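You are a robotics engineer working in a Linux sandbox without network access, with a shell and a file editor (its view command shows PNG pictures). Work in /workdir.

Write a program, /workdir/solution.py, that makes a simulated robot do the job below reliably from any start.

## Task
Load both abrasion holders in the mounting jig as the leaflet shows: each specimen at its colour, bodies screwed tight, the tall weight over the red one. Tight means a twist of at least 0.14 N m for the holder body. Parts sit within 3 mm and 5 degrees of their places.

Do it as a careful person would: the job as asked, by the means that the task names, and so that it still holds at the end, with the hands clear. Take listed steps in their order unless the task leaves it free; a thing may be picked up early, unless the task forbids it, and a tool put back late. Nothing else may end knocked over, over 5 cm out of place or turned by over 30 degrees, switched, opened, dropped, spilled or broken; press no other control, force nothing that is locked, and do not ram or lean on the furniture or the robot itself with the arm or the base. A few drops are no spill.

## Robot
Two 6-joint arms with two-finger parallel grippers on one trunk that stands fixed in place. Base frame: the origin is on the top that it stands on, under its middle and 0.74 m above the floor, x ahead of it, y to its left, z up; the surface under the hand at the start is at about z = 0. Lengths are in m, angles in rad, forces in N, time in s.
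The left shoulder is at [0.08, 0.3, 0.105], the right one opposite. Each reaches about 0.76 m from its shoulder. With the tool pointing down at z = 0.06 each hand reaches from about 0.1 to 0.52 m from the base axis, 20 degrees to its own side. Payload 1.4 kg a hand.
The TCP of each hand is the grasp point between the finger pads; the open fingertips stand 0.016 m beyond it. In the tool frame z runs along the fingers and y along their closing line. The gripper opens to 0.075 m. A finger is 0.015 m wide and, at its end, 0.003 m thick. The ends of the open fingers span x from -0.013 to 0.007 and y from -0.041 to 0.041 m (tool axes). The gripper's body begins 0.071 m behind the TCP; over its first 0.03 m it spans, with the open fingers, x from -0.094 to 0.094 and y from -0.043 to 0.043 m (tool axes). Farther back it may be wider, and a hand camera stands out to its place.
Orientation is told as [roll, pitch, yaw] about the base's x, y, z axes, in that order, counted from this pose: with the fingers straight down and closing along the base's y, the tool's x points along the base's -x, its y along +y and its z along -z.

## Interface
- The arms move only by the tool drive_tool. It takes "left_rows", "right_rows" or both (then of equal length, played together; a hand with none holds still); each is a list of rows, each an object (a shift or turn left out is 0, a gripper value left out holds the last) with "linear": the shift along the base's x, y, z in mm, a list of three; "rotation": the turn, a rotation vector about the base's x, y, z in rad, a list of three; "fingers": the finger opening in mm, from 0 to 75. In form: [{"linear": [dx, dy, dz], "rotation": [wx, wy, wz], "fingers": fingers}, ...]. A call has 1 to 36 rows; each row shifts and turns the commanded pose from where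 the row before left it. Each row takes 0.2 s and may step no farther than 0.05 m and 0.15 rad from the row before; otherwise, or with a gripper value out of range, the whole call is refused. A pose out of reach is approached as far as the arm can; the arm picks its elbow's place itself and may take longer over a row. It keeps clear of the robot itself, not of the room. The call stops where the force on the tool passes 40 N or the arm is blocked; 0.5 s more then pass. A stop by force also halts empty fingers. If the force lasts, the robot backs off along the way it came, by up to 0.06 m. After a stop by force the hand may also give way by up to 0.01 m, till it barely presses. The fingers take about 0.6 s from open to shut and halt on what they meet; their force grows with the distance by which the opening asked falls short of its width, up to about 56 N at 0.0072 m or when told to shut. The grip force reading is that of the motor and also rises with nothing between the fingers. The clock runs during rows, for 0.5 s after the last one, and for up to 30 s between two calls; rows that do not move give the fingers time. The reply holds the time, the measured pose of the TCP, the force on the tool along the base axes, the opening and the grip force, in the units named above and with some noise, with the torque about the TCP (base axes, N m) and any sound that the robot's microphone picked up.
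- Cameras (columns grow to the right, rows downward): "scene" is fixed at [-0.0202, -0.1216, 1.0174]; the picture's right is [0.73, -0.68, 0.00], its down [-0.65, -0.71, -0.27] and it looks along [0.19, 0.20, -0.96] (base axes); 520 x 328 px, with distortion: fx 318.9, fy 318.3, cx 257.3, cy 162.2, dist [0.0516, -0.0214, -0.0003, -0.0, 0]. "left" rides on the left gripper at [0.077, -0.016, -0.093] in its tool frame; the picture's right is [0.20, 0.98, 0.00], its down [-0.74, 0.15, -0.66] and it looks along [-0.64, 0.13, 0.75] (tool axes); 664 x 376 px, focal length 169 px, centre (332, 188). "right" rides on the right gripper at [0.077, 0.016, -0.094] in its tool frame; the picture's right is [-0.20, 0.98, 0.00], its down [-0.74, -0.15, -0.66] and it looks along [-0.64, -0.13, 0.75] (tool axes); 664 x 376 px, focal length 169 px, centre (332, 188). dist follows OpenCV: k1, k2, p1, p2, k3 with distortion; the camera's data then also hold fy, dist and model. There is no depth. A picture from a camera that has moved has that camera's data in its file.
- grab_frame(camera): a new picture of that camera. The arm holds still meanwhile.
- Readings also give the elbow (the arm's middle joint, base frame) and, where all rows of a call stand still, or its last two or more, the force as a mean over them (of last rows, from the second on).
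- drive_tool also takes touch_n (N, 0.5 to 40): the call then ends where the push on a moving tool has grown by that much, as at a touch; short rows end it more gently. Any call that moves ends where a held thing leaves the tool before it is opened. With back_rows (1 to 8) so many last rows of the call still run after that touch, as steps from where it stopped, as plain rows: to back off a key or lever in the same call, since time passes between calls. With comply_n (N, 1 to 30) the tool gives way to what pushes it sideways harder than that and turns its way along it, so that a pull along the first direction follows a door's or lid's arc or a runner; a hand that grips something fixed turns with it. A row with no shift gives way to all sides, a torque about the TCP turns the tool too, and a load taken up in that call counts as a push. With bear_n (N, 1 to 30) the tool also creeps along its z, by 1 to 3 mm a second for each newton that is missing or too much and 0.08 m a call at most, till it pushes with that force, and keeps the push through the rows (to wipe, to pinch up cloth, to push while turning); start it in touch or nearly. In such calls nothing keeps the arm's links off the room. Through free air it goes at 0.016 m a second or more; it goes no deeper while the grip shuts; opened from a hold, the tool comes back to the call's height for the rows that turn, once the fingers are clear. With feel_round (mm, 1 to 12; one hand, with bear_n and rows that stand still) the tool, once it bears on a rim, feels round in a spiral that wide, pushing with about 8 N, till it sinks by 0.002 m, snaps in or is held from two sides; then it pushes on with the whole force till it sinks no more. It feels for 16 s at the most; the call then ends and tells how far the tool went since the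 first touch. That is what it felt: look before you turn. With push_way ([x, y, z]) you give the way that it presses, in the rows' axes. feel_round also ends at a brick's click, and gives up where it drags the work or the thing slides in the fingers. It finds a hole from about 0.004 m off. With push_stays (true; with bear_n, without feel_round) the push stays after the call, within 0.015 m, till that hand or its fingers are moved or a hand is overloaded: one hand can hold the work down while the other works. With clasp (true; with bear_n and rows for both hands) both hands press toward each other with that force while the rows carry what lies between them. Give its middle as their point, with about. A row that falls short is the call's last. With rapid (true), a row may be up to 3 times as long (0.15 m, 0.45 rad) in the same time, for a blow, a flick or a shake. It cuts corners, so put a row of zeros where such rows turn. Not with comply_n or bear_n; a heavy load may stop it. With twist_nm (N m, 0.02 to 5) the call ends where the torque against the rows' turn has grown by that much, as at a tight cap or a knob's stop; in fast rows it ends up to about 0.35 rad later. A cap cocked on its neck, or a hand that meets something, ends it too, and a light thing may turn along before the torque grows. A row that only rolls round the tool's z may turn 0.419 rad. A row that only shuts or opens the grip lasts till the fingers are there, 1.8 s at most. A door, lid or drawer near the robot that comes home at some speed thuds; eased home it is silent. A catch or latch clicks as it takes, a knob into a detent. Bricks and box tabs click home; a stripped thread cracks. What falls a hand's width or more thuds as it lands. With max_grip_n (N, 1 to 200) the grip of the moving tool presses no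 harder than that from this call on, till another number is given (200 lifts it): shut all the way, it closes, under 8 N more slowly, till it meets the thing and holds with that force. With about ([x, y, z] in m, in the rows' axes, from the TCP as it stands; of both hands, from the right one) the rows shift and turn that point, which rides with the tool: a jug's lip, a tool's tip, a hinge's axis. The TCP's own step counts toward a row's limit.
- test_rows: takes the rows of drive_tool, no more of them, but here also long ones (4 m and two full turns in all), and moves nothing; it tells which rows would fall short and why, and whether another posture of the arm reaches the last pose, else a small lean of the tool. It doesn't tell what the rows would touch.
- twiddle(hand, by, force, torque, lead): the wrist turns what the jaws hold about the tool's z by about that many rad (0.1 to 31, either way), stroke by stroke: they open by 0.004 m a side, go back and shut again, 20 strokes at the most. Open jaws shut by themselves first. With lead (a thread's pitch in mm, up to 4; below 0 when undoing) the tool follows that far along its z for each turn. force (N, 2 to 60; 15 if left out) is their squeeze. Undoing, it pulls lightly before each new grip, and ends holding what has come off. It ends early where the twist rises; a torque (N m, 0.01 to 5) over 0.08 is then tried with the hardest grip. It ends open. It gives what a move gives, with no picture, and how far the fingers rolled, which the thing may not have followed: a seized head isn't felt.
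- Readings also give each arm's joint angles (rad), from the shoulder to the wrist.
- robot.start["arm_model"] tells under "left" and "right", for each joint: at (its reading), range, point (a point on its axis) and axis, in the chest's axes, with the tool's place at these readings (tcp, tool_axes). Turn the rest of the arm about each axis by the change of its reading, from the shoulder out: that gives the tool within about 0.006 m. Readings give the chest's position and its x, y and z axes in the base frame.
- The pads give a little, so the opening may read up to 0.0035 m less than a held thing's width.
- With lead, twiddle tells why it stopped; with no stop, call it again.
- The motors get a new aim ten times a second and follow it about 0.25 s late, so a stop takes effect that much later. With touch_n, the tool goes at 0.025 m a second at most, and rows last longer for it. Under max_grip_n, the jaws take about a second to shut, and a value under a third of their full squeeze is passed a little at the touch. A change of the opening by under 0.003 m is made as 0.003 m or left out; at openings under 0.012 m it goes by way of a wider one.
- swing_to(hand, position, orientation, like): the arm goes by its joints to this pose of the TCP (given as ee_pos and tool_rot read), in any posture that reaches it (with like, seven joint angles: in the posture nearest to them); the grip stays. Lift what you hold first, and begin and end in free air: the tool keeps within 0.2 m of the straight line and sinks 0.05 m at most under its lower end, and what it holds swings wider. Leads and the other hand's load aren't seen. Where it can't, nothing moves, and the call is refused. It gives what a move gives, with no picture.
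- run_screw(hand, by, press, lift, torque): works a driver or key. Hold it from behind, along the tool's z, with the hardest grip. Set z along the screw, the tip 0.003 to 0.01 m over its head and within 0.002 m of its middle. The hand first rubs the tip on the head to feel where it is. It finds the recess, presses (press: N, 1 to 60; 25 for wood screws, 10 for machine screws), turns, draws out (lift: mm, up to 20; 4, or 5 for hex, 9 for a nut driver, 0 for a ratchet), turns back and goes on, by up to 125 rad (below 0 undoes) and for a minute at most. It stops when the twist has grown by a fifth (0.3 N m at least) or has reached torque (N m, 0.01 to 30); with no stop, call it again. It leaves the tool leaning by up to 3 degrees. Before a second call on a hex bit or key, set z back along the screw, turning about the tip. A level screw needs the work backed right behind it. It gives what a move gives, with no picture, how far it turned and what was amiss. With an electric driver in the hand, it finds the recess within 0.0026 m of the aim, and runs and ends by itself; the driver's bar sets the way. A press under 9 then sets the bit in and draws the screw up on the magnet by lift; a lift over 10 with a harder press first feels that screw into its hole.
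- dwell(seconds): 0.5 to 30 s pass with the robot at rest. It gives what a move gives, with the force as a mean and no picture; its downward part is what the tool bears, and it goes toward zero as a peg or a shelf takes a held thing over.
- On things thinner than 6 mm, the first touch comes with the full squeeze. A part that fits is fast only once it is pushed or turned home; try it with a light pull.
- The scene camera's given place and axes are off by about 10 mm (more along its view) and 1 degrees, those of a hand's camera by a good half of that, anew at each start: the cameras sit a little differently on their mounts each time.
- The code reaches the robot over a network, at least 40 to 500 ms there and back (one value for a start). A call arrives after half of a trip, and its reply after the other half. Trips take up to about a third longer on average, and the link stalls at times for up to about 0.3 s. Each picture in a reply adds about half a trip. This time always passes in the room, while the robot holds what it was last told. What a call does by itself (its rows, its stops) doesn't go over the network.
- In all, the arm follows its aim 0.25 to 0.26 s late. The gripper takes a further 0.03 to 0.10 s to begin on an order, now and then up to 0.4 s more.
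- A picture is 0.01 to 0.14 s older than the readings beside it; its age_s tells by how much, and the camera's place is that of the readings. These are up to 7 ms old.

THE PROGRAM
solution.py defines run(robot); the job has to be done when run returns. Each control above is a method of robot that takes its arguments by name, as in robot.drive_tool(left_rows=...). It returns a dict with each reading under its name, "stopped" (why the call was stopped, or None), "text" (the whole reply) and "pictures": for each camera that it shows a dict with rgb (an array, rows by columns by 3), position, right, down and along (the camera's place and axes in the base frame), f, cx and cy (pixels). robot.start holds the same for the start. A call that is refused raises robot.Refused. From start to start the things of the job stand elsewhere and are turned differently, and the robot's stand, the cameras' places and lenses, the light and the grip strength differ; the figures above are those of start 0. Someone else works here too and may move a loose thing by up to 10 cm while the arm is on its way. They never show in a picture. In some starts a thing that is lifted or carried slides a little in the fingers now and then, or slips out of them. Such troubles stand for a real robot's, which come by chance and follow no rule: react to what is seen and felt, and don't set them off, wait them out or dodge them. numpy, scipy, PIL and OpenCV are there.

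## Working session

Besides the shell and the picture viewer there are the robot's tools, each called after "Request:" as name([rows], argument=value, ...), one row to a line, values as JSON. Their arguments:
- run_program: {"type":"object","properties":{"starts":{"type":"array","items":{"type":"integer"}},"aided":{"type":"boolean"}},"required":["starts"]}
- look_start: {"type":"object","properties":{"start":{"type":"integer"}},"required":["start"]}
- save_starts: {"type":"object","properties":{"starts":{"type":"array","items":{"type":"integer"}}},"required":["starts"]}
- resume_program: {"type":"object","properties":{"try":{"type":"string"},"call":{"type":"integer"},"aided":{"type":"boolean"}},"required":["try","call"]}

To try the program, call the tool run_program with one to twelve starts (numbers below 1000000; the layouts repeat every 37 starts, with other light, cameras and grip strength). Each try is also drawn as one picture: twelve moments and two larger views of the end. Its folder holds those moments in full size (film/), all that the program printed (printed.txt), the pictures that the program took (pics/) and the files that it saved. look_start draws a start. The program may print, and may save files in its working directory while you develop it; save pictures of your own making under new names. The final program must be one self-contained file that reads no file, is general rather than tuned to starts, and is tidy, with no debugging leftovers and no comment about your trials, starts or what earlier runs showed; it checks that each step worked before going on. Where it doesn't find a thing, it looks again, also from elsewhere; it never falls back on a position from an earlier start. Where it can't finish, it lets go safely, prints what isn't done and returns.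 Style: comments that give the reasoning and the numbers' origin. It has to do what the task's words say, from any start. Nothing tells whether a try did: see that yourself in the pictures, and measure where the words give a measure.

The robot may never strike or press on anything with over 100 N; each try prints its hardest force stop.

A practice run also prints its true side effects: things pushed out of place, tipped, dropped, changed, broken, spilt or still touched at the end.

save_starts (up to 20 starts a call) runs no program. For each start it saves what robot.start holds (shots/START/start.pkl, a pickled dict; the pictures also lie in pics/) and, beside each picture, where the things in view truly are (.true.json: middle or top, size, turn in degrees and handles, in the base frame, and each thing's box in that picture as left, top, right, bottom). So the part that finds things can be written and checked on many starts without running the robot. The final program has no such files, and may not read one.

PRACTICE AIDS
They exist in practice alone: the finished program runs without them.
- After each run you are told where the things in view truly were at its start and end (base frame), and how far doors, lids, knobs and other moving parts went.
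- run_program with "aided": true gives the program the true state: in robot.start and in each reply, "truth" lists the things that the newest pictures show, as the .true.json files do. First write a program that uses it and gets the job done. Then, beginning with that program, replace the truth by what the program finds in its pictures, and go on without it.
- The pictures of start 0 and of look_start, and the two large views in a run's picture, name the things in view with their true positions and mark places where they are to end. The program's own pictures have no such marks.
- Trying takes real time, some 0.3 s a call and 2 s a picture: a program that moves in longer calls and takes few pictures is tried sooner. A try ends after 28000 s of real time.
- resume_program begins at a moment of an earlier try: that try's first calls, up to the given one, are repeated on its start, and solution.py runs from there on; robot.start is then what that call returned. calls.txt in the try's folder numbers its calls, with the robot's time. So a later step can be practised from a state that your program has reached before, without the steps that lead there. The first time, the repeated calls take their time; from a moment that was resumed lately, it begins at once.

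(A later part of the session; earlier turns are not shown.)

Request:
run_program(starts=[60,62,53,54,66,88], aided=true)

```text
start 60: the program ran to its end; ended at 1037 s after 727 calls; force stops 0; side effects: none; picture: runs/054_start60/film.png
truly, at the start (base frame, m): holder ring middle [0.443, 0.466, 0.008], turned -130.0 degrees; blue specimen disc middle [0.589, 0.382, 0.021], turned -144.0 degrees; foam disc middle [0.625, 0.334, 0.022], turned -144.0 degrees; holder insert middle [0.252, 0.02, 0.01], turned -100.0 degrees; holder spindle middle [0.491, 0.31, 0.058], turned -144.0 degrees; low loading weight middle [0.224, -0.063, 0.01], turned 128.0 degrees; holder ring middle [0.55, 0.098, 0.008], turned 7.0 degrees; red specimen disc middle [0.541, 0.347, 0.021], turned -144.0 degrees; foam disc middle [0.577, 0.298, 0.022], turned -144.0 degrees; holder insert middle [0.32, 0.215, 0.01], turned 164.0 degrees; holder spindle middle [0.527, 0.261, 0.058], turned -144.0 degrees; tall loading weight middle [0.173, -0.191, 0.016], turned -35.0 degrees; holder body middle [0.313, -0.246, 0.024], turned 49.0 degrees; holder body middle [0.122, -0.092, 0.024], turned -47.0 degrees; specimen board middle [0.559, 0.322, 0.017], turned -144.0 degrees; leaflet middle [0.593, -0.084, 0.133], turned -135.0 degrees
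truly, at the end (base frame, m): holder ring middle [0.428, 0.159, 0.02], turned 163.0 degrees; holder spindle middle [0.428, 0.159, 0.094], turned -167.0 degrees; low loading weight middle [0.428, 0.159, 0.111], turned 172.0 degrees; holder ring middle [0.35, 0.081, 0.02], turned -17.0 degrees; holder spindle middle [0.35, 0.081, 0.094], turned 178.0 degrees; tall loading weight middle [0.35, 0.081, 0.116], turned 2.0 degrees; holder body middle [0.35, 0.081, 0.045], turned 91.0 degrees; holder body middle [0.428, 0.159, 0.045], turned 13.0 degrees
DONE
calls 727 pictures 172 real 1415s cpu 92s

start 62: the program ran to its end; ended at 1305 s after 777 calls; force stops 0; side effects: none; picture: runs/054_start62/film.png
truly, at the start (base frame, m): holder ring middle [0.33, 0.357, 0.008], turned -98.0 degrees; blue specimen disc middle [0.595, 0.426, 0.021], turned -141.0 degrees; foam disc middle [0.633, 0.38, 0.022], turned -141.0 degrees; holder insert middle [0.196, -0.133, 0.01], turned -135.0 degrees; holder spindle middle [0.501, 0.349, 0.058], turned -141.0 degrees; low loading weight middle [0.363, -0.055, 0.01], turned -132.0 degrees; holder ring middle [0.386, 0.463, 0.008], turned -80.0 degrees; red specimen disc middle [0.549, 0.388, 0.021], turned -141.0 degrees; foam disc middle [0.587, 0.342, 0.022], turned -141.0 degrees; holder insert middle [0.102, -0.047, 0.01], turned -13.0 degrees; holder spindle middle [0.539, 0.302, 0.058], turned -141.0 degrees; tall loading weight middle [0.289, -0.016, 0.016], turned -105.0 degrees; holder body middle [0.237, -0.242, 0.024], turned -55.0 degrees; holder body middle [0.206, 0.115, 0.024], turned 152.0 degrees; leaflet middle [0.609, -0.041, 0.133], turned -137.0 degrees; specimen board middle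 [0.568, 0.365, 0.017], turned -141.0 degrees
truly, at the end (base frame, m): holder ring middle [0.428, 0.159, 0.02], turned -137.0 degrees; holder spindle middle [0.428, 0.159, 0.094], turned -164.0 degrees; low loading weight middle [0.428, 0.159, 0.111], turned -102.0 degrees; holder ring middle [0.35, 0.081, 0.02], turned -137.0 degrees; holder spindle middle [0.35, 0.081, 0.094], turned -180.0 degrees; tall loading weight middle [0.35, 0.081, 0.116], turned -90.0 degrees; holder body middle [0.35, 0.081, 0.045], turned 10.0 degrees; holder body middle [0.428, 0.159, 0.045], turned -178.0 degrees
DONE
calls 777 pictures 186 real 1636s cpu 112s

start 53: the program ran to its end; ended at 1250 s after 809 calls; force stops 0; side effects: none; picture: runs/054_start53/film.png
truly, at the start (base frame, m): holder ring middle [0.234, 0.02, 0.008], turned -52.0 degrees; blue specimen disc middle [0.362, 0.123, 0.021], turned -89.0 degrees; foam disc middle [0.422, 0.124, 0.022], turned -89.0 degrees; holder insert middle [0.212, -0.073, 0.01], turned 89.0 degrees; holder spindle middle [0.364, 0.001, 0.058], turned -89.0 degrees; low loading weight middle [0.424, -0.386, 0.01], turned 92.0 degrees; holder ring middle [0.165, 0.212, 0.008], turned 35.0 degrees; red specimen disc middle [0.363, 0.063, 0.021], turned -89.0 degrees; foam disc middle [0.423, 0.065, 0.022], turned -89.0 degrees; holder insert middle [0.239, -0.163, 0.01], turned 53.0 degrees; holder spindle middle [0.424, 0.003, 0.058], turned -89.0 degrees; tall loading weight middle [0.505, -0.52, 0.016], turned -35.0 degrees; holder body middle [0.285, -0.333, 0.024], turned 70.0 degrees; holder body middle [0.308, -0.515, 0.024], turned -30.0 degrees; leaflet middle [0.574, -0.164, 0.133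], turned -92.0 degrees; specimen board middle [0.393, 0.064, 0.017], turned -89.0 degrees
truly, at the end (base frame, m): holder ring middle [0.34, -0.245, 0.02], turned -152.0 degrees; blue specimen disc middle [0.34, -0.135, 0.015], turned -113.0 degrees; foam disc middle [0.34, -0.136, 0.017], turned -122.0 degrees; holder spindle middle [0.34, -0.245, 0.094], turned -122.0 degrees; low loading weight middle [0.341, -0.135, 0.11], turned 129.0 degrees; holder ring middle [0.34, -0.135, 0.02], turned -32.0 degrees; red specimen disc middle [0.34, -0.245, 0.015], turned -130.0 degrees; holder insert middle [0.34, -0.246, 0.029], turned 16.0 degrees; holder spindle middle [0.34, -0.135, 0.094], turned -90.0 degrees; tall loading weight middle [0.341, -0.245, 0.116], turned 1.0 degrees; holder body middle [0.34, -0.135, 0.045], turned 111.0 degrees; holder body middle [0.34, -0.245, 0.045], turned 15.0 degrees
DONE
calls 809 pictures 190 real 1618s cpu 120s

start 54: the program ran to its end; ended at 1061 s after 723 calls; force stops 0; side effects: none; picture: runs/054_start54/film.png
truly, at the start (base frame, m): holder ring middle [0.304, 0.181, 0.008], turned 65.0 degrees; blue specimen disc middle [0.42, 0.069, 0.021], turned -88.0 degrees; foam disc middle [0.48, 0.071, 0.022], turned -88.0 degrees; holder insert middle [0.411, -0.211, 0.01], turned -167.0 degrees; holder spindle middle [0.423, -0.053, 0.058], turned -88.0 degrees; low loading weight middle [0.524, -0.509, 0.01], turned 177.0 degrees; holder ring middle [0.262, -0.013, 0.008], turned 90.0 degrees; red specimen disc middle [0.421, 0.009, 0.021], turned -88.0 degrees; foam disc middle [0.481, 0.011, 0.022], turned -88.0 degrees; holder insert middle [0.166, -0.494, 0.01], turned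 85.0 degrees; holder spindle middle [0.483, -0.051, 0.058], turned -88.0 degrees; tall loading weight middle [0.392, -0.497, 0.016], turned 140.0 degrees; holder body middle [0.181, -0.137, 0.024], turned 95.0 degrees; holder body middle [0.427, -0.299, 0.024], turned 44.0 degrees; leaflet middle [0.629, -0.19, 0.133], turned -90.0 degrees; specimen board middle [0.451, 0.01, 0.017], turned -88.0 degrees
truly, at the end (base frame, m): holder ring middle [0.34, -0.135, 0.02], turned 28.0 degrees; blue specimen disc middle [0.341, -0.135, 0.015], turned -106.0 degrees; foam disc middle [0.34, -0.135, 0.017], turned -114.0 degrees; holder insert middle [0.34, -0.134, 0.029], turned -145.0 degrees; holder spindle middle [0.34, -0.245, 0.094], turned -113.0 degrees; low loading weight middle [0.34, -0.134, 0.111], turned -131.0 degrees; holder ring middle [0.34, -0.245, 0.02], turned 28.0 degrees; red specimen disc middle [0.341, -0.245, 0.015], turned -129.0 degrees; foam disc middle [0.34, -0.245, 0.017], turned 126.0 degrees; holder insert middle [0.339, -0.245, 0.029], turned 145.0 degrees; holder spindle middle [0.34, -0.135, 0.094], turned -98.0 degrees; tall loading weight middle [0.34, -0.245, 0.116], turned -175.0 degrees; holder body middle [0.34, -0.135, 0.045], turned 67.0 degrees; holder body middle [0.34, -0.245, 0.045], turned 51.0 degrees
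DONE
calls 723 pictures 174 real 1387s cpu 103s

start 66: the program ran to its end; ended at 1285 s after 739 calls; force stops 0; side effects: none; picture: runs/054_start66/film.png
truly, at the start (base frame, m): holder ring middle [0.127, 0.119, 0.008], turned -144.0 degrees; blue specimen disc middle [0.41, 0.37, 0.021], turned -99.0 degrees; foam disc middle [0.469, 0.36, 0.022], turned -99.0 degrees; holder insert middle [0.242, 0.097, 0.01], turned -169.0 degrees; holder spindle middle [0.39, 0.249, 0.058], turned -99.0 degrees; low loading weight middle [0.418, -0.097, 0.01], turned 168.0 degrees; holder ring middle [0.28, 0.321, 0.008], turned 111.0 degrees; red specimen disc middle [0.4, 0.31, 0.021], turned -99.0 degrees; foam disc middle [0.459, 0.301, 0.022], turned -99.0 degrees; holder insert middle [0.374, -0.27, 0.01], turned 24.0 degrees; holder spindle middle [0.449, 0.24, 0.058], turned -99.0 degrees; tall loading weight middle [0.527, -0.331, 0.016], turned -175.0 degrees; holder body middle [0.221, -0.353, 0.024], turned -101.0 degrees; holder body middle [0.304, -0.168, 0.024], turned 143.0 degrees; specimen board middle [0.43, 0.306, 0.017], turned -99.0 degrees; leaflet middle [0.581, -0.04, 0.133], turned -88.0 degrees
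truly, at the end (base frame, m): holder ring middle [0.34, -0.045, 0.02], turned -152.0 degrees; holder spindle middle [0.34, 0.065, 0.094], turned -125.0 degrees; low loading weight middle [0.341, 0.066, 0.111], turned -163.0 degrees; holder ring middle [0.34, 0.065, 0.02], turned 28.0 degrees; holder spindle middle [0.34, -0.045, 0.094], turned -142.0 degrees; tall loading weight middle [0.339, -0.045, 0.116], turned -134.0 degrees; holder body middle [0.34, -0.045, 0.045], turned -33.0 degrees; holder body middle [0.34, 0.065, 0.045], turned 157.0 degrees; specimen board middle [0.43, 0.306, 0.017], turned -99.0 degrees
DONE
calls 739 pictures 182 real 1681s cpu 105s

start 88: the program ran to its end; ended at 1188 s after 759 calls; force stops 0; side effects: none; picture: runs/054_start88/film.png
truly, at the start (base frame, m): holder ring middle [0.198, 0.414, 0.008], turned 56.0 degrees; blue specimen disc middle [0.366, 0.309, 0.021], turned -119.0 degrees; foam disc middle [0.418, 0.28, 0.022], turned -119.0 degrees; holder insert middle [0.367, -0.301, 0.01], turned 152.0 degrees; holder spindle middle [0.307, 0.202, 0.058], turned -119.0 degrees; low loading weight middle [0.464, -0.233, 0.01], turned -147.0 degrees; holder ring middle [0.439, 0.069, 0.008], turned -106.0 degrees; red specimen disc middle [0.337, 0.256, 0.021], turned -119.0 degrees; foam disc middle [0.39, 0.227, 0.022], turned -119.0 degrees; holder insert middle [0.262, -0.168, 0.01], turned 106.0 degrees; holder spindle middle [0.36, 0.173, 0.058], turned -119.0 degrees; tall loading weight middle [0.615, -0.278, 0.016], turned 27.0 degrees; holder body middle [0.187, -0.028, 0.024], turned 177.0 degrees; holder body middle [0.455, -0.134, 0.024], turned 44.0 degrees; specimen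 board middle [0.363, 0.242, 0.017], turned -119.0 degrees; leaflet middle [0.621, -0.015, 0.133], turned -91.0 degrees
truly, at the end (base frame, m): holder ring middle [0.34, 0.065, 0.02], turned -32.0 degrees; holder spindle middle [0.34, 0.065, 0.094], turned -135.0 degrees; low loading weight middle [0.34, 0.065, 0.111], turned -109.0 degrees; holder ring middle [0.34, -0.045, 0.02], turned -152.0 degrees; holder spindle middle [0.34, -0.045, 0.094], turned -142.0 degrees; tall loading weight middle [0.341, -0.045, 0.116], turned -60.0 degrees; holder body middle [0.34, 0.065, 0.045], turned -170.0 degrees; holder body middle [0.34, -0.045, 0.045], turned 50.0 degrees; specimen board middle [0.363, 0.242, 0.017], turned -119.0 degrees
DONE
calls 759 pictures 183 real 1522s cpu 108s
```

```bash
cd /workdir && cat > dev/sum.sh <<'E'
for d in "$@"; do echo -n "$(basename $d): "; for k in ring insert body spindle "low weight" "tall weight"; do echo -n "$k b$(grep -c "blocked $k" $d/out.txt)/w$(grep -c "wrung $k" $d/out.txt)  "; done; echo " groped $(grep -c groped $d/out.txt) WIDE: $(grep WIDE $d/out.txt | awk '{print $3}' | sort | uniq -c | tr -s ' \n' ' ')"; grep -E "^[a-z ]+:" $d/out.txt | cut -c1-150; grep tamped $d/out.txt | awk '{printf "%s ", $3}'; grep shown $d/out.txt | awk '{printf "%.2f ", $2}'; grep gripped $d/out.txt | awk '{printf "%s ", $NF}'; echo; done
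E
sh dev/sum.sh runs/054_*
```

```text
054_start53: ring b0/w0  insert b0/w2  body b1/w1  spindle b0/w0  low weight b0/w0  tall weight b0/w0   groped 0 WIDE: 
foam: the right arm was stopped: stopped in row 9 (right hand): the held thing left the tool; the commanded pose is now the measured one
5.202 5.759 8.189 8.179 1.00 1.00 0.00 0.00 52.1 52.3 5.7 5.9 4.1 2.5 5.1 52.7 55.0 51.8 51.8 53.9 55.6 53.2 53.2 
054_start54: ring b0/w0  insert b0/w2  body b0/w0  spindle b0/w0  low weight b0/w0  tall weight b0/w0   groped 0 WIDE: 
5.057 5.128 7.341 7.781 1.00 1.00 0.00 0.00 49.0 46.8 2.9 3.2 1.7 1.4 47.9 50.0 47.8 47.8 51.2 50.7 49.3 49.9 
054_start60: ring b0/w0  insert b0/w2  body b0/w0  spindle b0/w0  low weight b0/w0  tall weight b0/w0   groped 0 WIDE: 
4.952 5.053 7.421 7.373 1.00 1.00 0.00 0.00 53.7 53.1 6.4 6.3 2.1 1.8 53.7 54.0 55.3 54.6 57.4 57.8 56.0 56.4 
054_start62: ring b0/w0  insert b0/w1  body b0/w1  spindle b0/w0  low weight b0/w0  tall weight b0/w0   groped 0 WIDE: 
4.339 4.459 6.805 6.885 1.00 1.00 0.00 0.00 50.9 51.0 5.5 1.2 2.4 2.5 55.0 52.8 52.0 52.8 55.2 55.2 53.4 54.0 
054_start66: ring b0/w0  insert b0/w2  body b1/w1  spindle b0/w0  low weight b0/w0  tall weight b0/w0   groped 0 WIDE:  1 tall 
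body: things don't lie as they did
6.299 5.997 9.057 8.08 1.00 1.00 0.00 0.00 47.9 48.3 1.7 5.0 1.7 3.3 47.7 50.9 47.2 49.2 50.8 50.2 49.6 49.9 
054_start88: ring b0/w0  insert b1/w3  body b0/w0  spindle b0/w0  low weight b0/w0  tall weight b0/w0   groped 0 WIDE: 
tall weight: no arm can take the tall weight to its place
5.473 6.063 8.591 7.822 1.00 1.00 0.00 0.00 53.9 53.3 6.3 3.1 1.3 1.9 57.2 58.3 56.2 54.7 57.7 58.2 56.6 55.9 
```

```bash
cd /workdir; ls; wc -l src/*; ls runs | tail -20
```

```text
dev
pics
runs
shots
solution.py
src
start0
tmp
   252 src/a_base.py
   199 src/b_shapes.py
   302 src/c_vision.py
   287 src/d_scene.py
   214 src/e_arm.py
   185 src/f_plan.py
   687 src/g_job.py
  2126 total
045_start27
046_start38
047_start40
048_start27
049_start38
050_start40
051_start27
052_start38
053_start44
053_start46
053_start50
053_start51
053_start74
053_start77
054_start53
054_start54
054_start60
054_start62
054_start66
054_start88
```

```bash
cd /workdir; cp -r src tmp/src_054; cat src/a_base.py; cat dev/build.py
```

```text
"""Load two abrasion holders in their mounting jig, as the leaflet shows."""
import copy
from collections import namedtuple

import cv2
import numpy as np
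from scipy.spatial import ConvexHull
from scipy.spatial.transform import Rotation

MM = 0.001
UP = np.array([0.0, 0.0, 1.0])
FINGERS_DOWN = np.diag([-1.0, 1.0, -1.0])   # the tool's axes at roll = pitch = yaw = 0


# ---------------------------------------------------------------------------- geometry

def turn(w):
    """Rotation matrices of rotation vectors."""
    w = np.asarray(w, float)
    return Rotation.from_rotvec(w.reshape(-1, 3)).as_matrix().reshape(w.shape + (3,))


def turn_of(R):
    """Rotation vectors of rotation matrices."""
    return Rotation.from_matrix(R.reshape(-1, 3, 3)).as_rotvec().reshape(R.shape[:-1])


def about_z(angle):
    return turn(np.multiply.outer(angle, UP))


def yaw_of(R):
    return np.arctan2(R[1, 0] - R[0, 1], R[0, 0] + R[1, 1])


def wrap(angle, period=2 * np.pi):
    return (angle + period / 2) % period - period / 2


def unit(v):
    return v / (np.linalg.norm(v, axis=-1, keepdims=True) + 1e-12)


def apply(R, v):
    return (R @ v[..., None])[..., 0]


def twists(point, R):
    """Shifts along and turns about the axes R at a point, as six twists at the origin."""
    J = np.zeros((6, 6))
    J[:3, :3] = J[3:, 3:] = R
    J[:3, 3:] = np.cross(point, R.T).T
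    return J


# A pose, with the twist that a change of each entry of the belief gives it.
Frame = namedtuple("Frame", "p R J")


def attach(parent, p, R, entries, belief):
    """The frame at (p, R) in the parent, corrected by six entries of the belief."""
    error = belief.x[entries]
    place = parent.p + parent.R @ (p + error[:3])
    J = parent.J.copy()
    J[:, entries] += twists(place, parent.R)
    return Frame(place, parent.R @ turn(error[3:]) @ R, J)


class Belief:
    """One Kalman filter over the errors of both arms and the poses of all things."""

    SIZE = 240

    def __init__(self):
        self.x = np.zeros(self.SIZE)
        self.P = np.zeros((self.SIZE, self.SIZE))
        self.used = 0

    def add(self, sigma):
        entries = np.arange(self.used, self.used + len(sigma))
        self.used += len(sigma)
        self.reset(entries, sigma)
        return entries

    def reset(self, entries, sigma):
        self.fade(entries, np.zeros(len(entries)), sigma)

    def fade(self, entries, keep, sigma):
        """Keep a share of what is known of these entries; the rest is noise of size sigma."""
        self.x[entries] *= keep
        self.P[entries] *= keep[:, None]
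        self.P[:, entries] *= keep
        self.P[entries, entries] += (1 - keep ** 2) * np.square(sigma)

    def loosen(self, entries, sigma):
        self.P[entries, entries] += np.square(sigma)

    def copy(self):
        return self.x.copy(), self.P.copy()

    def restore(self, saved):
        self.x, self.P = saved[0].copy(), saved[1].copy()

    def measure(self, J, miss, sigma):
        gain = np.linalg.solve(J @ self.P @ J.T + np.eye(len(J)) * sigma ** 2, J @ self.P).T
        self.x += gain @ miss
        self.P -= gain @ J @ self.P

    def frame(self, posture=None):
        """The table: the root of all frames."""
        return Frame(np.zeros(3), np.eye(3), np.zeros((6, self.SIZE)))


# ---------------------------------------------------------------------------- the arms' model

class Chain:
    """Kinematics of one arm as its readings tell them, for many postures at once."""

    def __init__(self, model, chest):
        moving = [i for i, (low, high) in enumerate(model["range"]) if high > low]
        self.moving = moving
        self.zero = np.array(model["at"])[moving]
        self.limits = np.array(model["range"])[moving]
        self.points = np.array(model["point"])[moving] + chest
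        self.axes = unit(np.array(model["axis"])[moving])
        self.tcp = np.array(model["tcp"]) + chest
        self.tool = Rotation.from_matrix(np.array(model["tool_axes"]).T).as_matrix()
        self.cross = np.cross(np.eye(3), self.axes[:, None])
        self.foot = self.points[0] * [1, 1, 0]

    def forward(self, q):
        """TCP, tool axes, and a point and the axis of each joint."""
        angle = (q - self.zero)[..., None, None]
        steps = np.eye(3) + np.sin(angle) * self.cross + (1 - np.cos(angle)) * (self.cross @ self.cross)
        R, shift, points, axes = np.eye(3), np.zeros(q.shape[:-1] + (3,)), [], []
        for i in range(6):
            points.append(R @ self.points[i] + shift)
            R = R @ steps[..., i, :, :]
            axes.append(R @ self.axes[i])
            shift = points[-1] - R @ self.points[i]
        return R @ self.tcp + shift, R @ self.tool, np.stack(points, -2), np.stack(axes, -2)

    def inverse(self, p, R, seed=None):
        """Joint angles for tool poses (Newton's method), and which of them could be solved."""
        p = np.broadcast_to(p, np.broadcast_shapes(p.shape, R.shape[:-1]))
        if seed is None:
            # Elbow up and wrist unflipped, as the arm starts; turned toward the pose.
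            away = p - self.foot
            bearing = np.arctan2(away[..., 1], away[..., 0])
            roll = wrap(bearing - np.arctan2(-R[..., 0, 1], R[..., 1, 1]))
            side = self.axes[0, 2]
            seed = np.stack(np.broadcast_arrays(side * bearing, 0.3, 1.3, 1.2, np.pi / 2, side * roll), -1)
        q = np.array(np.broadcast_to(seed, p.shape[:-1] + (6,)))
        for _ in range(14):
            at, axes_at, points, axes = self.forward(q)
            miss = np.concatenate([p - at, turn_of(R @ np.swapaxes(axes_at, -1, -2))], -1)
            if np.abs(miss).max() < 1e-6:
                break
            Jt = np.concatenate([np.cross(axes, at[..., None, :] - points), axes], -1)
            normal = Jt @ np.swapaxes(Jt, -1, -2) + 1e-6 * np.eye(6)
            step = np.linalg.solve(normal, Jt @ miss[..., None])[..., 0]
            q += step / np.maximum(1, np.abs(step).max(-1, keepdims=True) / 0.4)
        return q, np.abs(miss).max(-1) < 1e-4

    def room(self, q):
        """The angle left to the nearest joint limit."""
        return np.minimum(q - self.limits[:, 0], self.limits[:, 1] - q).min(-1)

    def torques(self, q, payload=0.0):
        """Gravity's torque on each joint (N m), from rough masses at elbow, wrist and gripper."""
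        p, R, points, axes = self.forward(q)
        torque = np.zeros(q.shape)
        for mass, place, carried_by in ((1.4, points[..., 2, :], 2), (1.0, points[..., 3, :], 3),
                                        (0.9, p + R @ [-0.035, 0, -0.11], 6), (payload, p, 6)):
            torque[..., :carried_by] -= 9.81 * mass * np.cross(axes, place[..., None, :] - points)[..., :carried_by, 2]
        return torque


# What is read of an arm at one moment; side tells which way each joint last moved (-1 to 1).
Posture = namedtuple("Posture", "arm q side opening payload")


class ArmModel:
    """Where a hand and its camera truly are, given the readings and the belief."""

    # What the fixed errors leave unexplained, per joint; it changes as the joint moves.
    DRIFT = np.array([1.2, 1.0, 1.0, 1.5, 2.0, 2.5]) * 1e-3

    def __init__(self, name, start, belief):
        self.name, self.belief = name, belief
        self.chain = Chain(start["arm_model"][name], np.array([0, 0, round(start["chest position"][2], 3)]))
        p, R = self.read_pose(start)
        picture = start["pictures"][name]
        self.mount = R.T @ (picture["position"] - p), R.T @ camera_axes(picture)
        self.posture = Posture(self, self.chain.zero, np.zeros(6), start[name + "_gripper_width"], 0.0)
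        # Priors: the hands lie 2 to 6 degrees from their readings, shared out over the joints'
        # zeros, their sag (rad per N m), their play and the stand; the cameras are 5 mm and
        # half a degree off on their mounts.
        self.offset = belief.add([0.025] * 6)
        self.sag = belief.add([0, 0.004, 0.005, 0.01, 0.01, 0.01])
        self.play = belief.add([0.002] * 6)
        self.stand = belief.add([0.008, 0.004, 0.003] + [0.015] * 3)
        self.lens = belief.add([0.005] * 3 + [0.007] * 3)
        self.drift = belief.add(self.DRIFT)

    def read_pose(self, reply):
        rot = Rotation.from_euler("xyz", reply[self.name + "_tool_rot"])
        return np.array(reply[self.name + "_ee_pos"]), rot.as_matrix() @ FINGERS_DOWN

    def errors(self, posture):
        """The entries of the belief that add to the joints' readings, each with its factor."""
        return ((self.offset, 1), (self.sag, self.chain.torques(posture.q, posture.payload)),
                (self.play, -posture.side), (self.drift, 1))

    def bend(self, posture):
        return sum(self.belief.x[entries] * factor for entries, factor in self.errors(posture))

    def footing(self):
        return attach(self.belief.frame(), self.chain.foot, np.eye(3), self.stand, self.belief)

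    def truly(self, posture):
        """Like Chain.forward, but with all that is known of the arm's errors."""
        stand, foot = self.footing(), self.chain.foot
        p, R, points, axes = self.chain.forward(posture.q + self.bend(posture))
        return stand.p + (p - foot) @ stand.R.T, stand.R @ R, stand.p + (points - foot) @ stand.R.T, axes @ stand.R.T

    def reach(self, p, R, seed=None):
        """The readings at which the tool truly has these poses, and the room left to the limits."""
        stand = self.footing()
        bent, solved = self.chain.inverse((p - stand.p) @ stand.R + self.chain.foot, stand.R.T @ R, seed)
        q = bent
        for _ in range(2):
            q = bent - self.bend(self.posture._replace(q=q))
        return q, np.where(solved, self.chain.room(q), -1)

    def frame(self, posture=None):
        """The tool's true frame, now or in an earlier posture."""
        if posture is None or posture.arm is not self:
            posture = self.posture
        p, R, points, axes = self.truly(posture)
        J = self.footing().J
        for entries, factor in self.errors(posture):
            J[:, entries] = np.vstack([np.cross(points, axes).T, axes.T]) * factor
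        return Frame(p, R, J)

    def camera(self, posture=None):
        return attach(self.frame(posture), *self.mount, self.lens, self.belief)


def camera_axes(picture):
    axes = np.array([picture["right"], picture["down"], picture["along"]]).T
    return Rotation.from_matrix(axes).as_matrix()
import sys,glob,re
main=sys.argv[1] if len(sys.argv)>1 else None
src=''
for f in sorted(glob.glob('/workdir/src/[a-z]_*.py')):
    t=open(f).read()
    t=re.sub(r'^from [a-z]_\w+ import \*.*\n','',t,flags=re.M)
    if main=='final': t=''.join(l for l in t.splitlines(True) if not l.rstrip().endswith('# dev'))
    src+=t
if main!='final':
    if main: src+='\n\n'+open(main).read()
    src+='\n\n'+open('/workdir/dev/harness.py').read()
open('/workdir/solution.py','w').write(src); compile(src,'solution.py','exec'); print(len(src.splitlines()),'lines')
```

```bash
cd /workdir; cat src/b_shapes.py
```

```text
from a_base import *  # dev


# ---------------------------------------------------------------------------- shapes

def ring_of(radius, z, n, centre=(0, 0), phase=0.0):
    a = phase + np.arange(n) * 2 * np.pi / n
    return np.c_[centre[0] + radius * np.cos(a), centre[1] + radius * np.sin(a), np.full(n, float(z))]


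def hexagon(flats, z, centre=(0, 0)):
    """Corners of a hexagon that wide across its flats, one of them along y."""
    return ring_of(flats / np.sqrt(3), z, 6, centre, np.pi / 6)


def rectangle(length, width, z, centre=(0, 0)):
    corners = np.array([[-1, -1], [1, -1], [1, 1], [-1, 1]]) * [length / 2, width / 2] + centre
    return np.c_[corners, np.full(4, float(z))]


def faces(*corners):
    """The planes (normal, offset) that bound the convex hull of corners given in mm."""
    return np.unique(ConvexHull(np.vstack(corners) * MM).equations.round(6), axis=0)


class Shape:
    """The edges that a thing shows and the convex pieces, some with a hole, that it fills (mm)."""

    def __init__(self):
        self.points, self.ways = np.zeros((0, 3)), np.zeros((0, 3))
        self.walls, self.pieces, self.corners = [], [], np.zeros((0, 3))

    def edge(self, points, ways):
        self.points = np.vstack([self.points, points * MM])
        self.ways = np.vstack([self.ways, np.broadcast_to(unit(ways), points.shape)])

    def line(self, a, b, n):
        a, b = np.array(a, float), np.array(b, float)
        self.edge(a + np.outer((np.arange(n) + 1) / (n + 1), b - a), b - a)

    def outline(self, corners, counts):
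        for i, corner in enumerate(corners):
            self.line(corners[i - 1], corner, counts[i % len(counts)])

    def circle(self, radius, z, n, centre=(0, 0)):
        self.edge(ring_of(radius, z, n, centre), ring_of(1, 0, n, phase=np.pi / 2))

    def piece(self, *corners, hole=None):
        self.pieces.append((faces(*corners), hole))
        self.corners = np.vstack([self.corners, np.vstack(corners) * MM])

    def lathe(self, outside, bore=(), centre=(0, 0), n=36):
        """A turned part from its outer and inner profile, each a list of (radius, height)."""
        for radius, z in (*outside, *bore):
            self.circle(radius, z, n if radius > 13 else n // 2, centre)
        hole = None
        if bore:
            radius, bottom = max(bore)[0], min(z for _, z in bore)
            hole = faces(ring_of(radius, bottom - 0.5, 20, centre), ring_of(radius, 200, 20, centre))
        for (r0, z0), (r1, z1) in zip(outside, outside[1:]):
            if z1 > z0:
                self.piece(ring_of(r0, z0, 20, centre), ring_of(r1, z1, 20, centre), hole=hole)
            if z1 > z0 + 5:
                self.walls.append(np.array([*centre, r0, z0, r1, z1]) * MM)
        return self

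    def edges_from(self, eye):
        """Points on the edges and their directions, with the round walls' outlines seen from eye."""
        points, ways = [self.points], [self.ways]
        for x, y, r0, z0, r1, z1 in self.walls:
            dx, dy = eye[0] - x, eye[1] - y
            cosine = (r0 + (r1 - r0) * (eye[2] - z0) / (z1 - z0)) / np.hypot(dx, dy)
            if abs(cosine) < 0.9:
                along = np.linspace(0.15, 0.85, 3 + int((z1 - z0 + 0.0013) / 0.004))
                for a in np.arctan2(dy, dx) + np.arccos(cosine) * np.array([-1, 1]):
                    low, high = (np.array([x + r * np.cos(a), y + r * np.sin(a), z]) for r, z in ((r0, z0), (r1, z1)))
                    points.append(low + np.outer(along, high - low))
                    ways.append(np.tile(unit(high - low), (len(along), 1)))
        return np.vstack(points), np.vstack(ways)

    def distance(self, points):
        """How far the points are from the shape, at least."""
        return np.min([(points @ planes[:, :3].T + planes[:, 3]).max(-1) for planes, _ in self.pieces], 0)

    def hides(self, points, eye, grow):
        """Which points the shape, grown by so much, hides from the eye."""
        low, high = self.corners.min(0), self.corners.max(0)
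        rays, middle = unit(eye - points), (low + high) / 2 - points
        passing = middle - rays * (middle * rays).sum(1, keepdims=True).clip(0)
        near = np.linalg.norm(passing, axis=1) < np.linalg.norm(high - low) / 2 + 0.002
        if not near.any():
            return near
        points = points[near]

        def span(planes, grow):
            depth = points @ planes[:, :3].T + planes[:, 3] - grow
            rate = (eye - points) @ planes[:, :3].T
            at = -depth / np.where(np.abs(rate) < 1e-9, 1e-9, rate)
            return np.where(rate <= -1e-9, at, 0).max(1).clip(0), np.where(rate > -1e-9, at, 1).min(1).clip(max=1)

        hidden = np.zeros(len(points), bool)
        for planes, hole in self.pieces:
            enter, leave = span(planes, grow)
            hit = enter < leave
            if hole is not None and hit.any():
                free_from, free_to = span(hole, -grow)
                hit &= (enter < free_from) | (leave > free_to)
            hidden |= hit
        near[near] = hidden
        return near


# All sizes are in mm, measured in close pictures of the hand cameras. A thing's origin is the
# middle of its underside; x runs along the jig and the board, y away from the robot.

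def jig_shape():
    """A plate with two hexagonal pockets, a label before each, and four screws."""
    jig = Shape()
    jig.piece(rectangle(230, 115.8, 0), rectangle(230, 115.8, 11))
    for z in (0, 11):
        jig.outline(rectangle(230, 115.8, z), (14, 28))
    for x in (-55, 55):
        at = (x, 8)
        jig.piece(hexagon(66, 11, at), hexagon(66, 16.8, at), hole=faces(hexagon(53.6, 0, at), hexagon(53.6, 99, at)))
        for flats in (53.6, 66):
            for z in (11, 16.8):
                jig.outline(hexagon(flats, z, at), (4,))
        jig.outline(rectangle(25.8, 13.8, 12.1, (x - 20, -44)), (3, 6))
        for y in (-46.1, 46.1):
            jig.circle(4.3, 14.3, 6, (np.sign(x) * 103.2, y))
    return jig


def board_shape():
    """A plate with two sleeves for the spindles and four pedestals for the discs."""
    board = Shape()
    board.piece(rectangle(180, 120, 0), rectangle(180, 120, 8.5))
    for z in (0, 8.5):
        board.outline(rectangle(180, 120, z), (16, 24))
    for y in (-30, 30):
        board.lathe([(10.8, 8.5), (10.8, 33.4)], [(6.3, 33.4)], centre=(62, y), n=16)
        for x in (-60, 0):
            board.piece(ring_of(10, 8.5, 12, (x, y)), ring_of(10, 20, 12, (x, y)))
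    return board


def ring_shape():
    """A threaded collar on a hexagon, with a lip inside that carries the specimen."""
    ring = Shape().lathe([(22.4, 5.9), (22.4, 15.2)], [(19.6, 14.7), (19.6, 1.6), (14.3, 1.6)])
    ring.piece(hexagon(50.1, 0), hexagon(50.1, 5.9), hole=ring.pieces[0][1])
    for z in (0, 5.9):
        ring.outline(hexagon(50.1, z), (6,))
    return ring


def spindle_shape():
    """A shaft with a collar. Its lower end mirrors the ground, and a dark bore would pass for it."""
    spindle = Shape().lathe([(4.9, 0), (4.9, 39.8), (8.5, 39.8), (8.5, 54), (4.9, 54), (4.9, 91.2), (3.3, 95)])
    above = spindle.points[:, 2] > 0
    spindle.points, spindle.ways = spindle.points[above], spindle.ways[above]
    return spindle


def finger_shape(side):
    """A finger in the tool's axes, with its pad at y = 0: it grows thicker and wider upward."""
    finger = Shape()
    levels = [np.array([(6.5, 0, z), (6.5, side * thick, z), (far, side * thick, z), (far, 0, z)])
              for z, thick, far in ((16, 2.6, -5.9), (-10.9, 7.4, -25.9), (-50, 23.7, -55), (-71, 27, -45))]
    for low, high in zip(levels, levels[1:]):
        finger.piece(low, high)
    for corner, level, n in ((1, 0, 12), (1, 1, 16), (3, 0, 12), (3, 1, 12)):
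        finger.line(levels[level][corner], levels[level + 1][corner], n)
    finger.line(levels[0][0], levels[0][3], 5)
    finger.line(levels[0][0], levels[0][1], 2)
    return finger


def block(*corners):
    shape = Shape()
    shape.piece(*corners)
    return shape


SHAPES = {
    "jig": jig_shape(),
    "board": board_shape(),
    "leaflet": block(rectangle(420, 193, 0), rectangle(420, 6, 265)),
    "ring": ring_shape(),
    "specimen": Shape().lathe([(18.7, 0), (18.7, 2)]),
    "foam": Shape().lathe([(18.7, 0), (18.7, 3)]),
    "insert": Shape().lathe([(18.5, 0), (18.5, 3.5), (7.35, 3.5), (7.35, 15.3), (6.5, 20)]),
    "body": Shape().lathe([(27.6, 0), (27.6, 18.3), (11.95, 26.3), (11.95, 48)], [(5.3, 46.8)]),
    "spindle": spindle_shape(),
    "low weight": Shape().lathe([(26.8, 0), (26.8, 19.6)], [(6.2, 18.2)]),
    "tall weight": Shape().lathe([(26.8, 0), (26.8, 30.7)], [(6.2, 29.3)]),
    ("finger", 1): finger_shape(1),
    ("finger", -1): finger_shape(-1),
    "palm": block(rectangle(80, 125, -62, (-25, 0)), rectangle(100, 125, -140, (-25, 0))),
}
```

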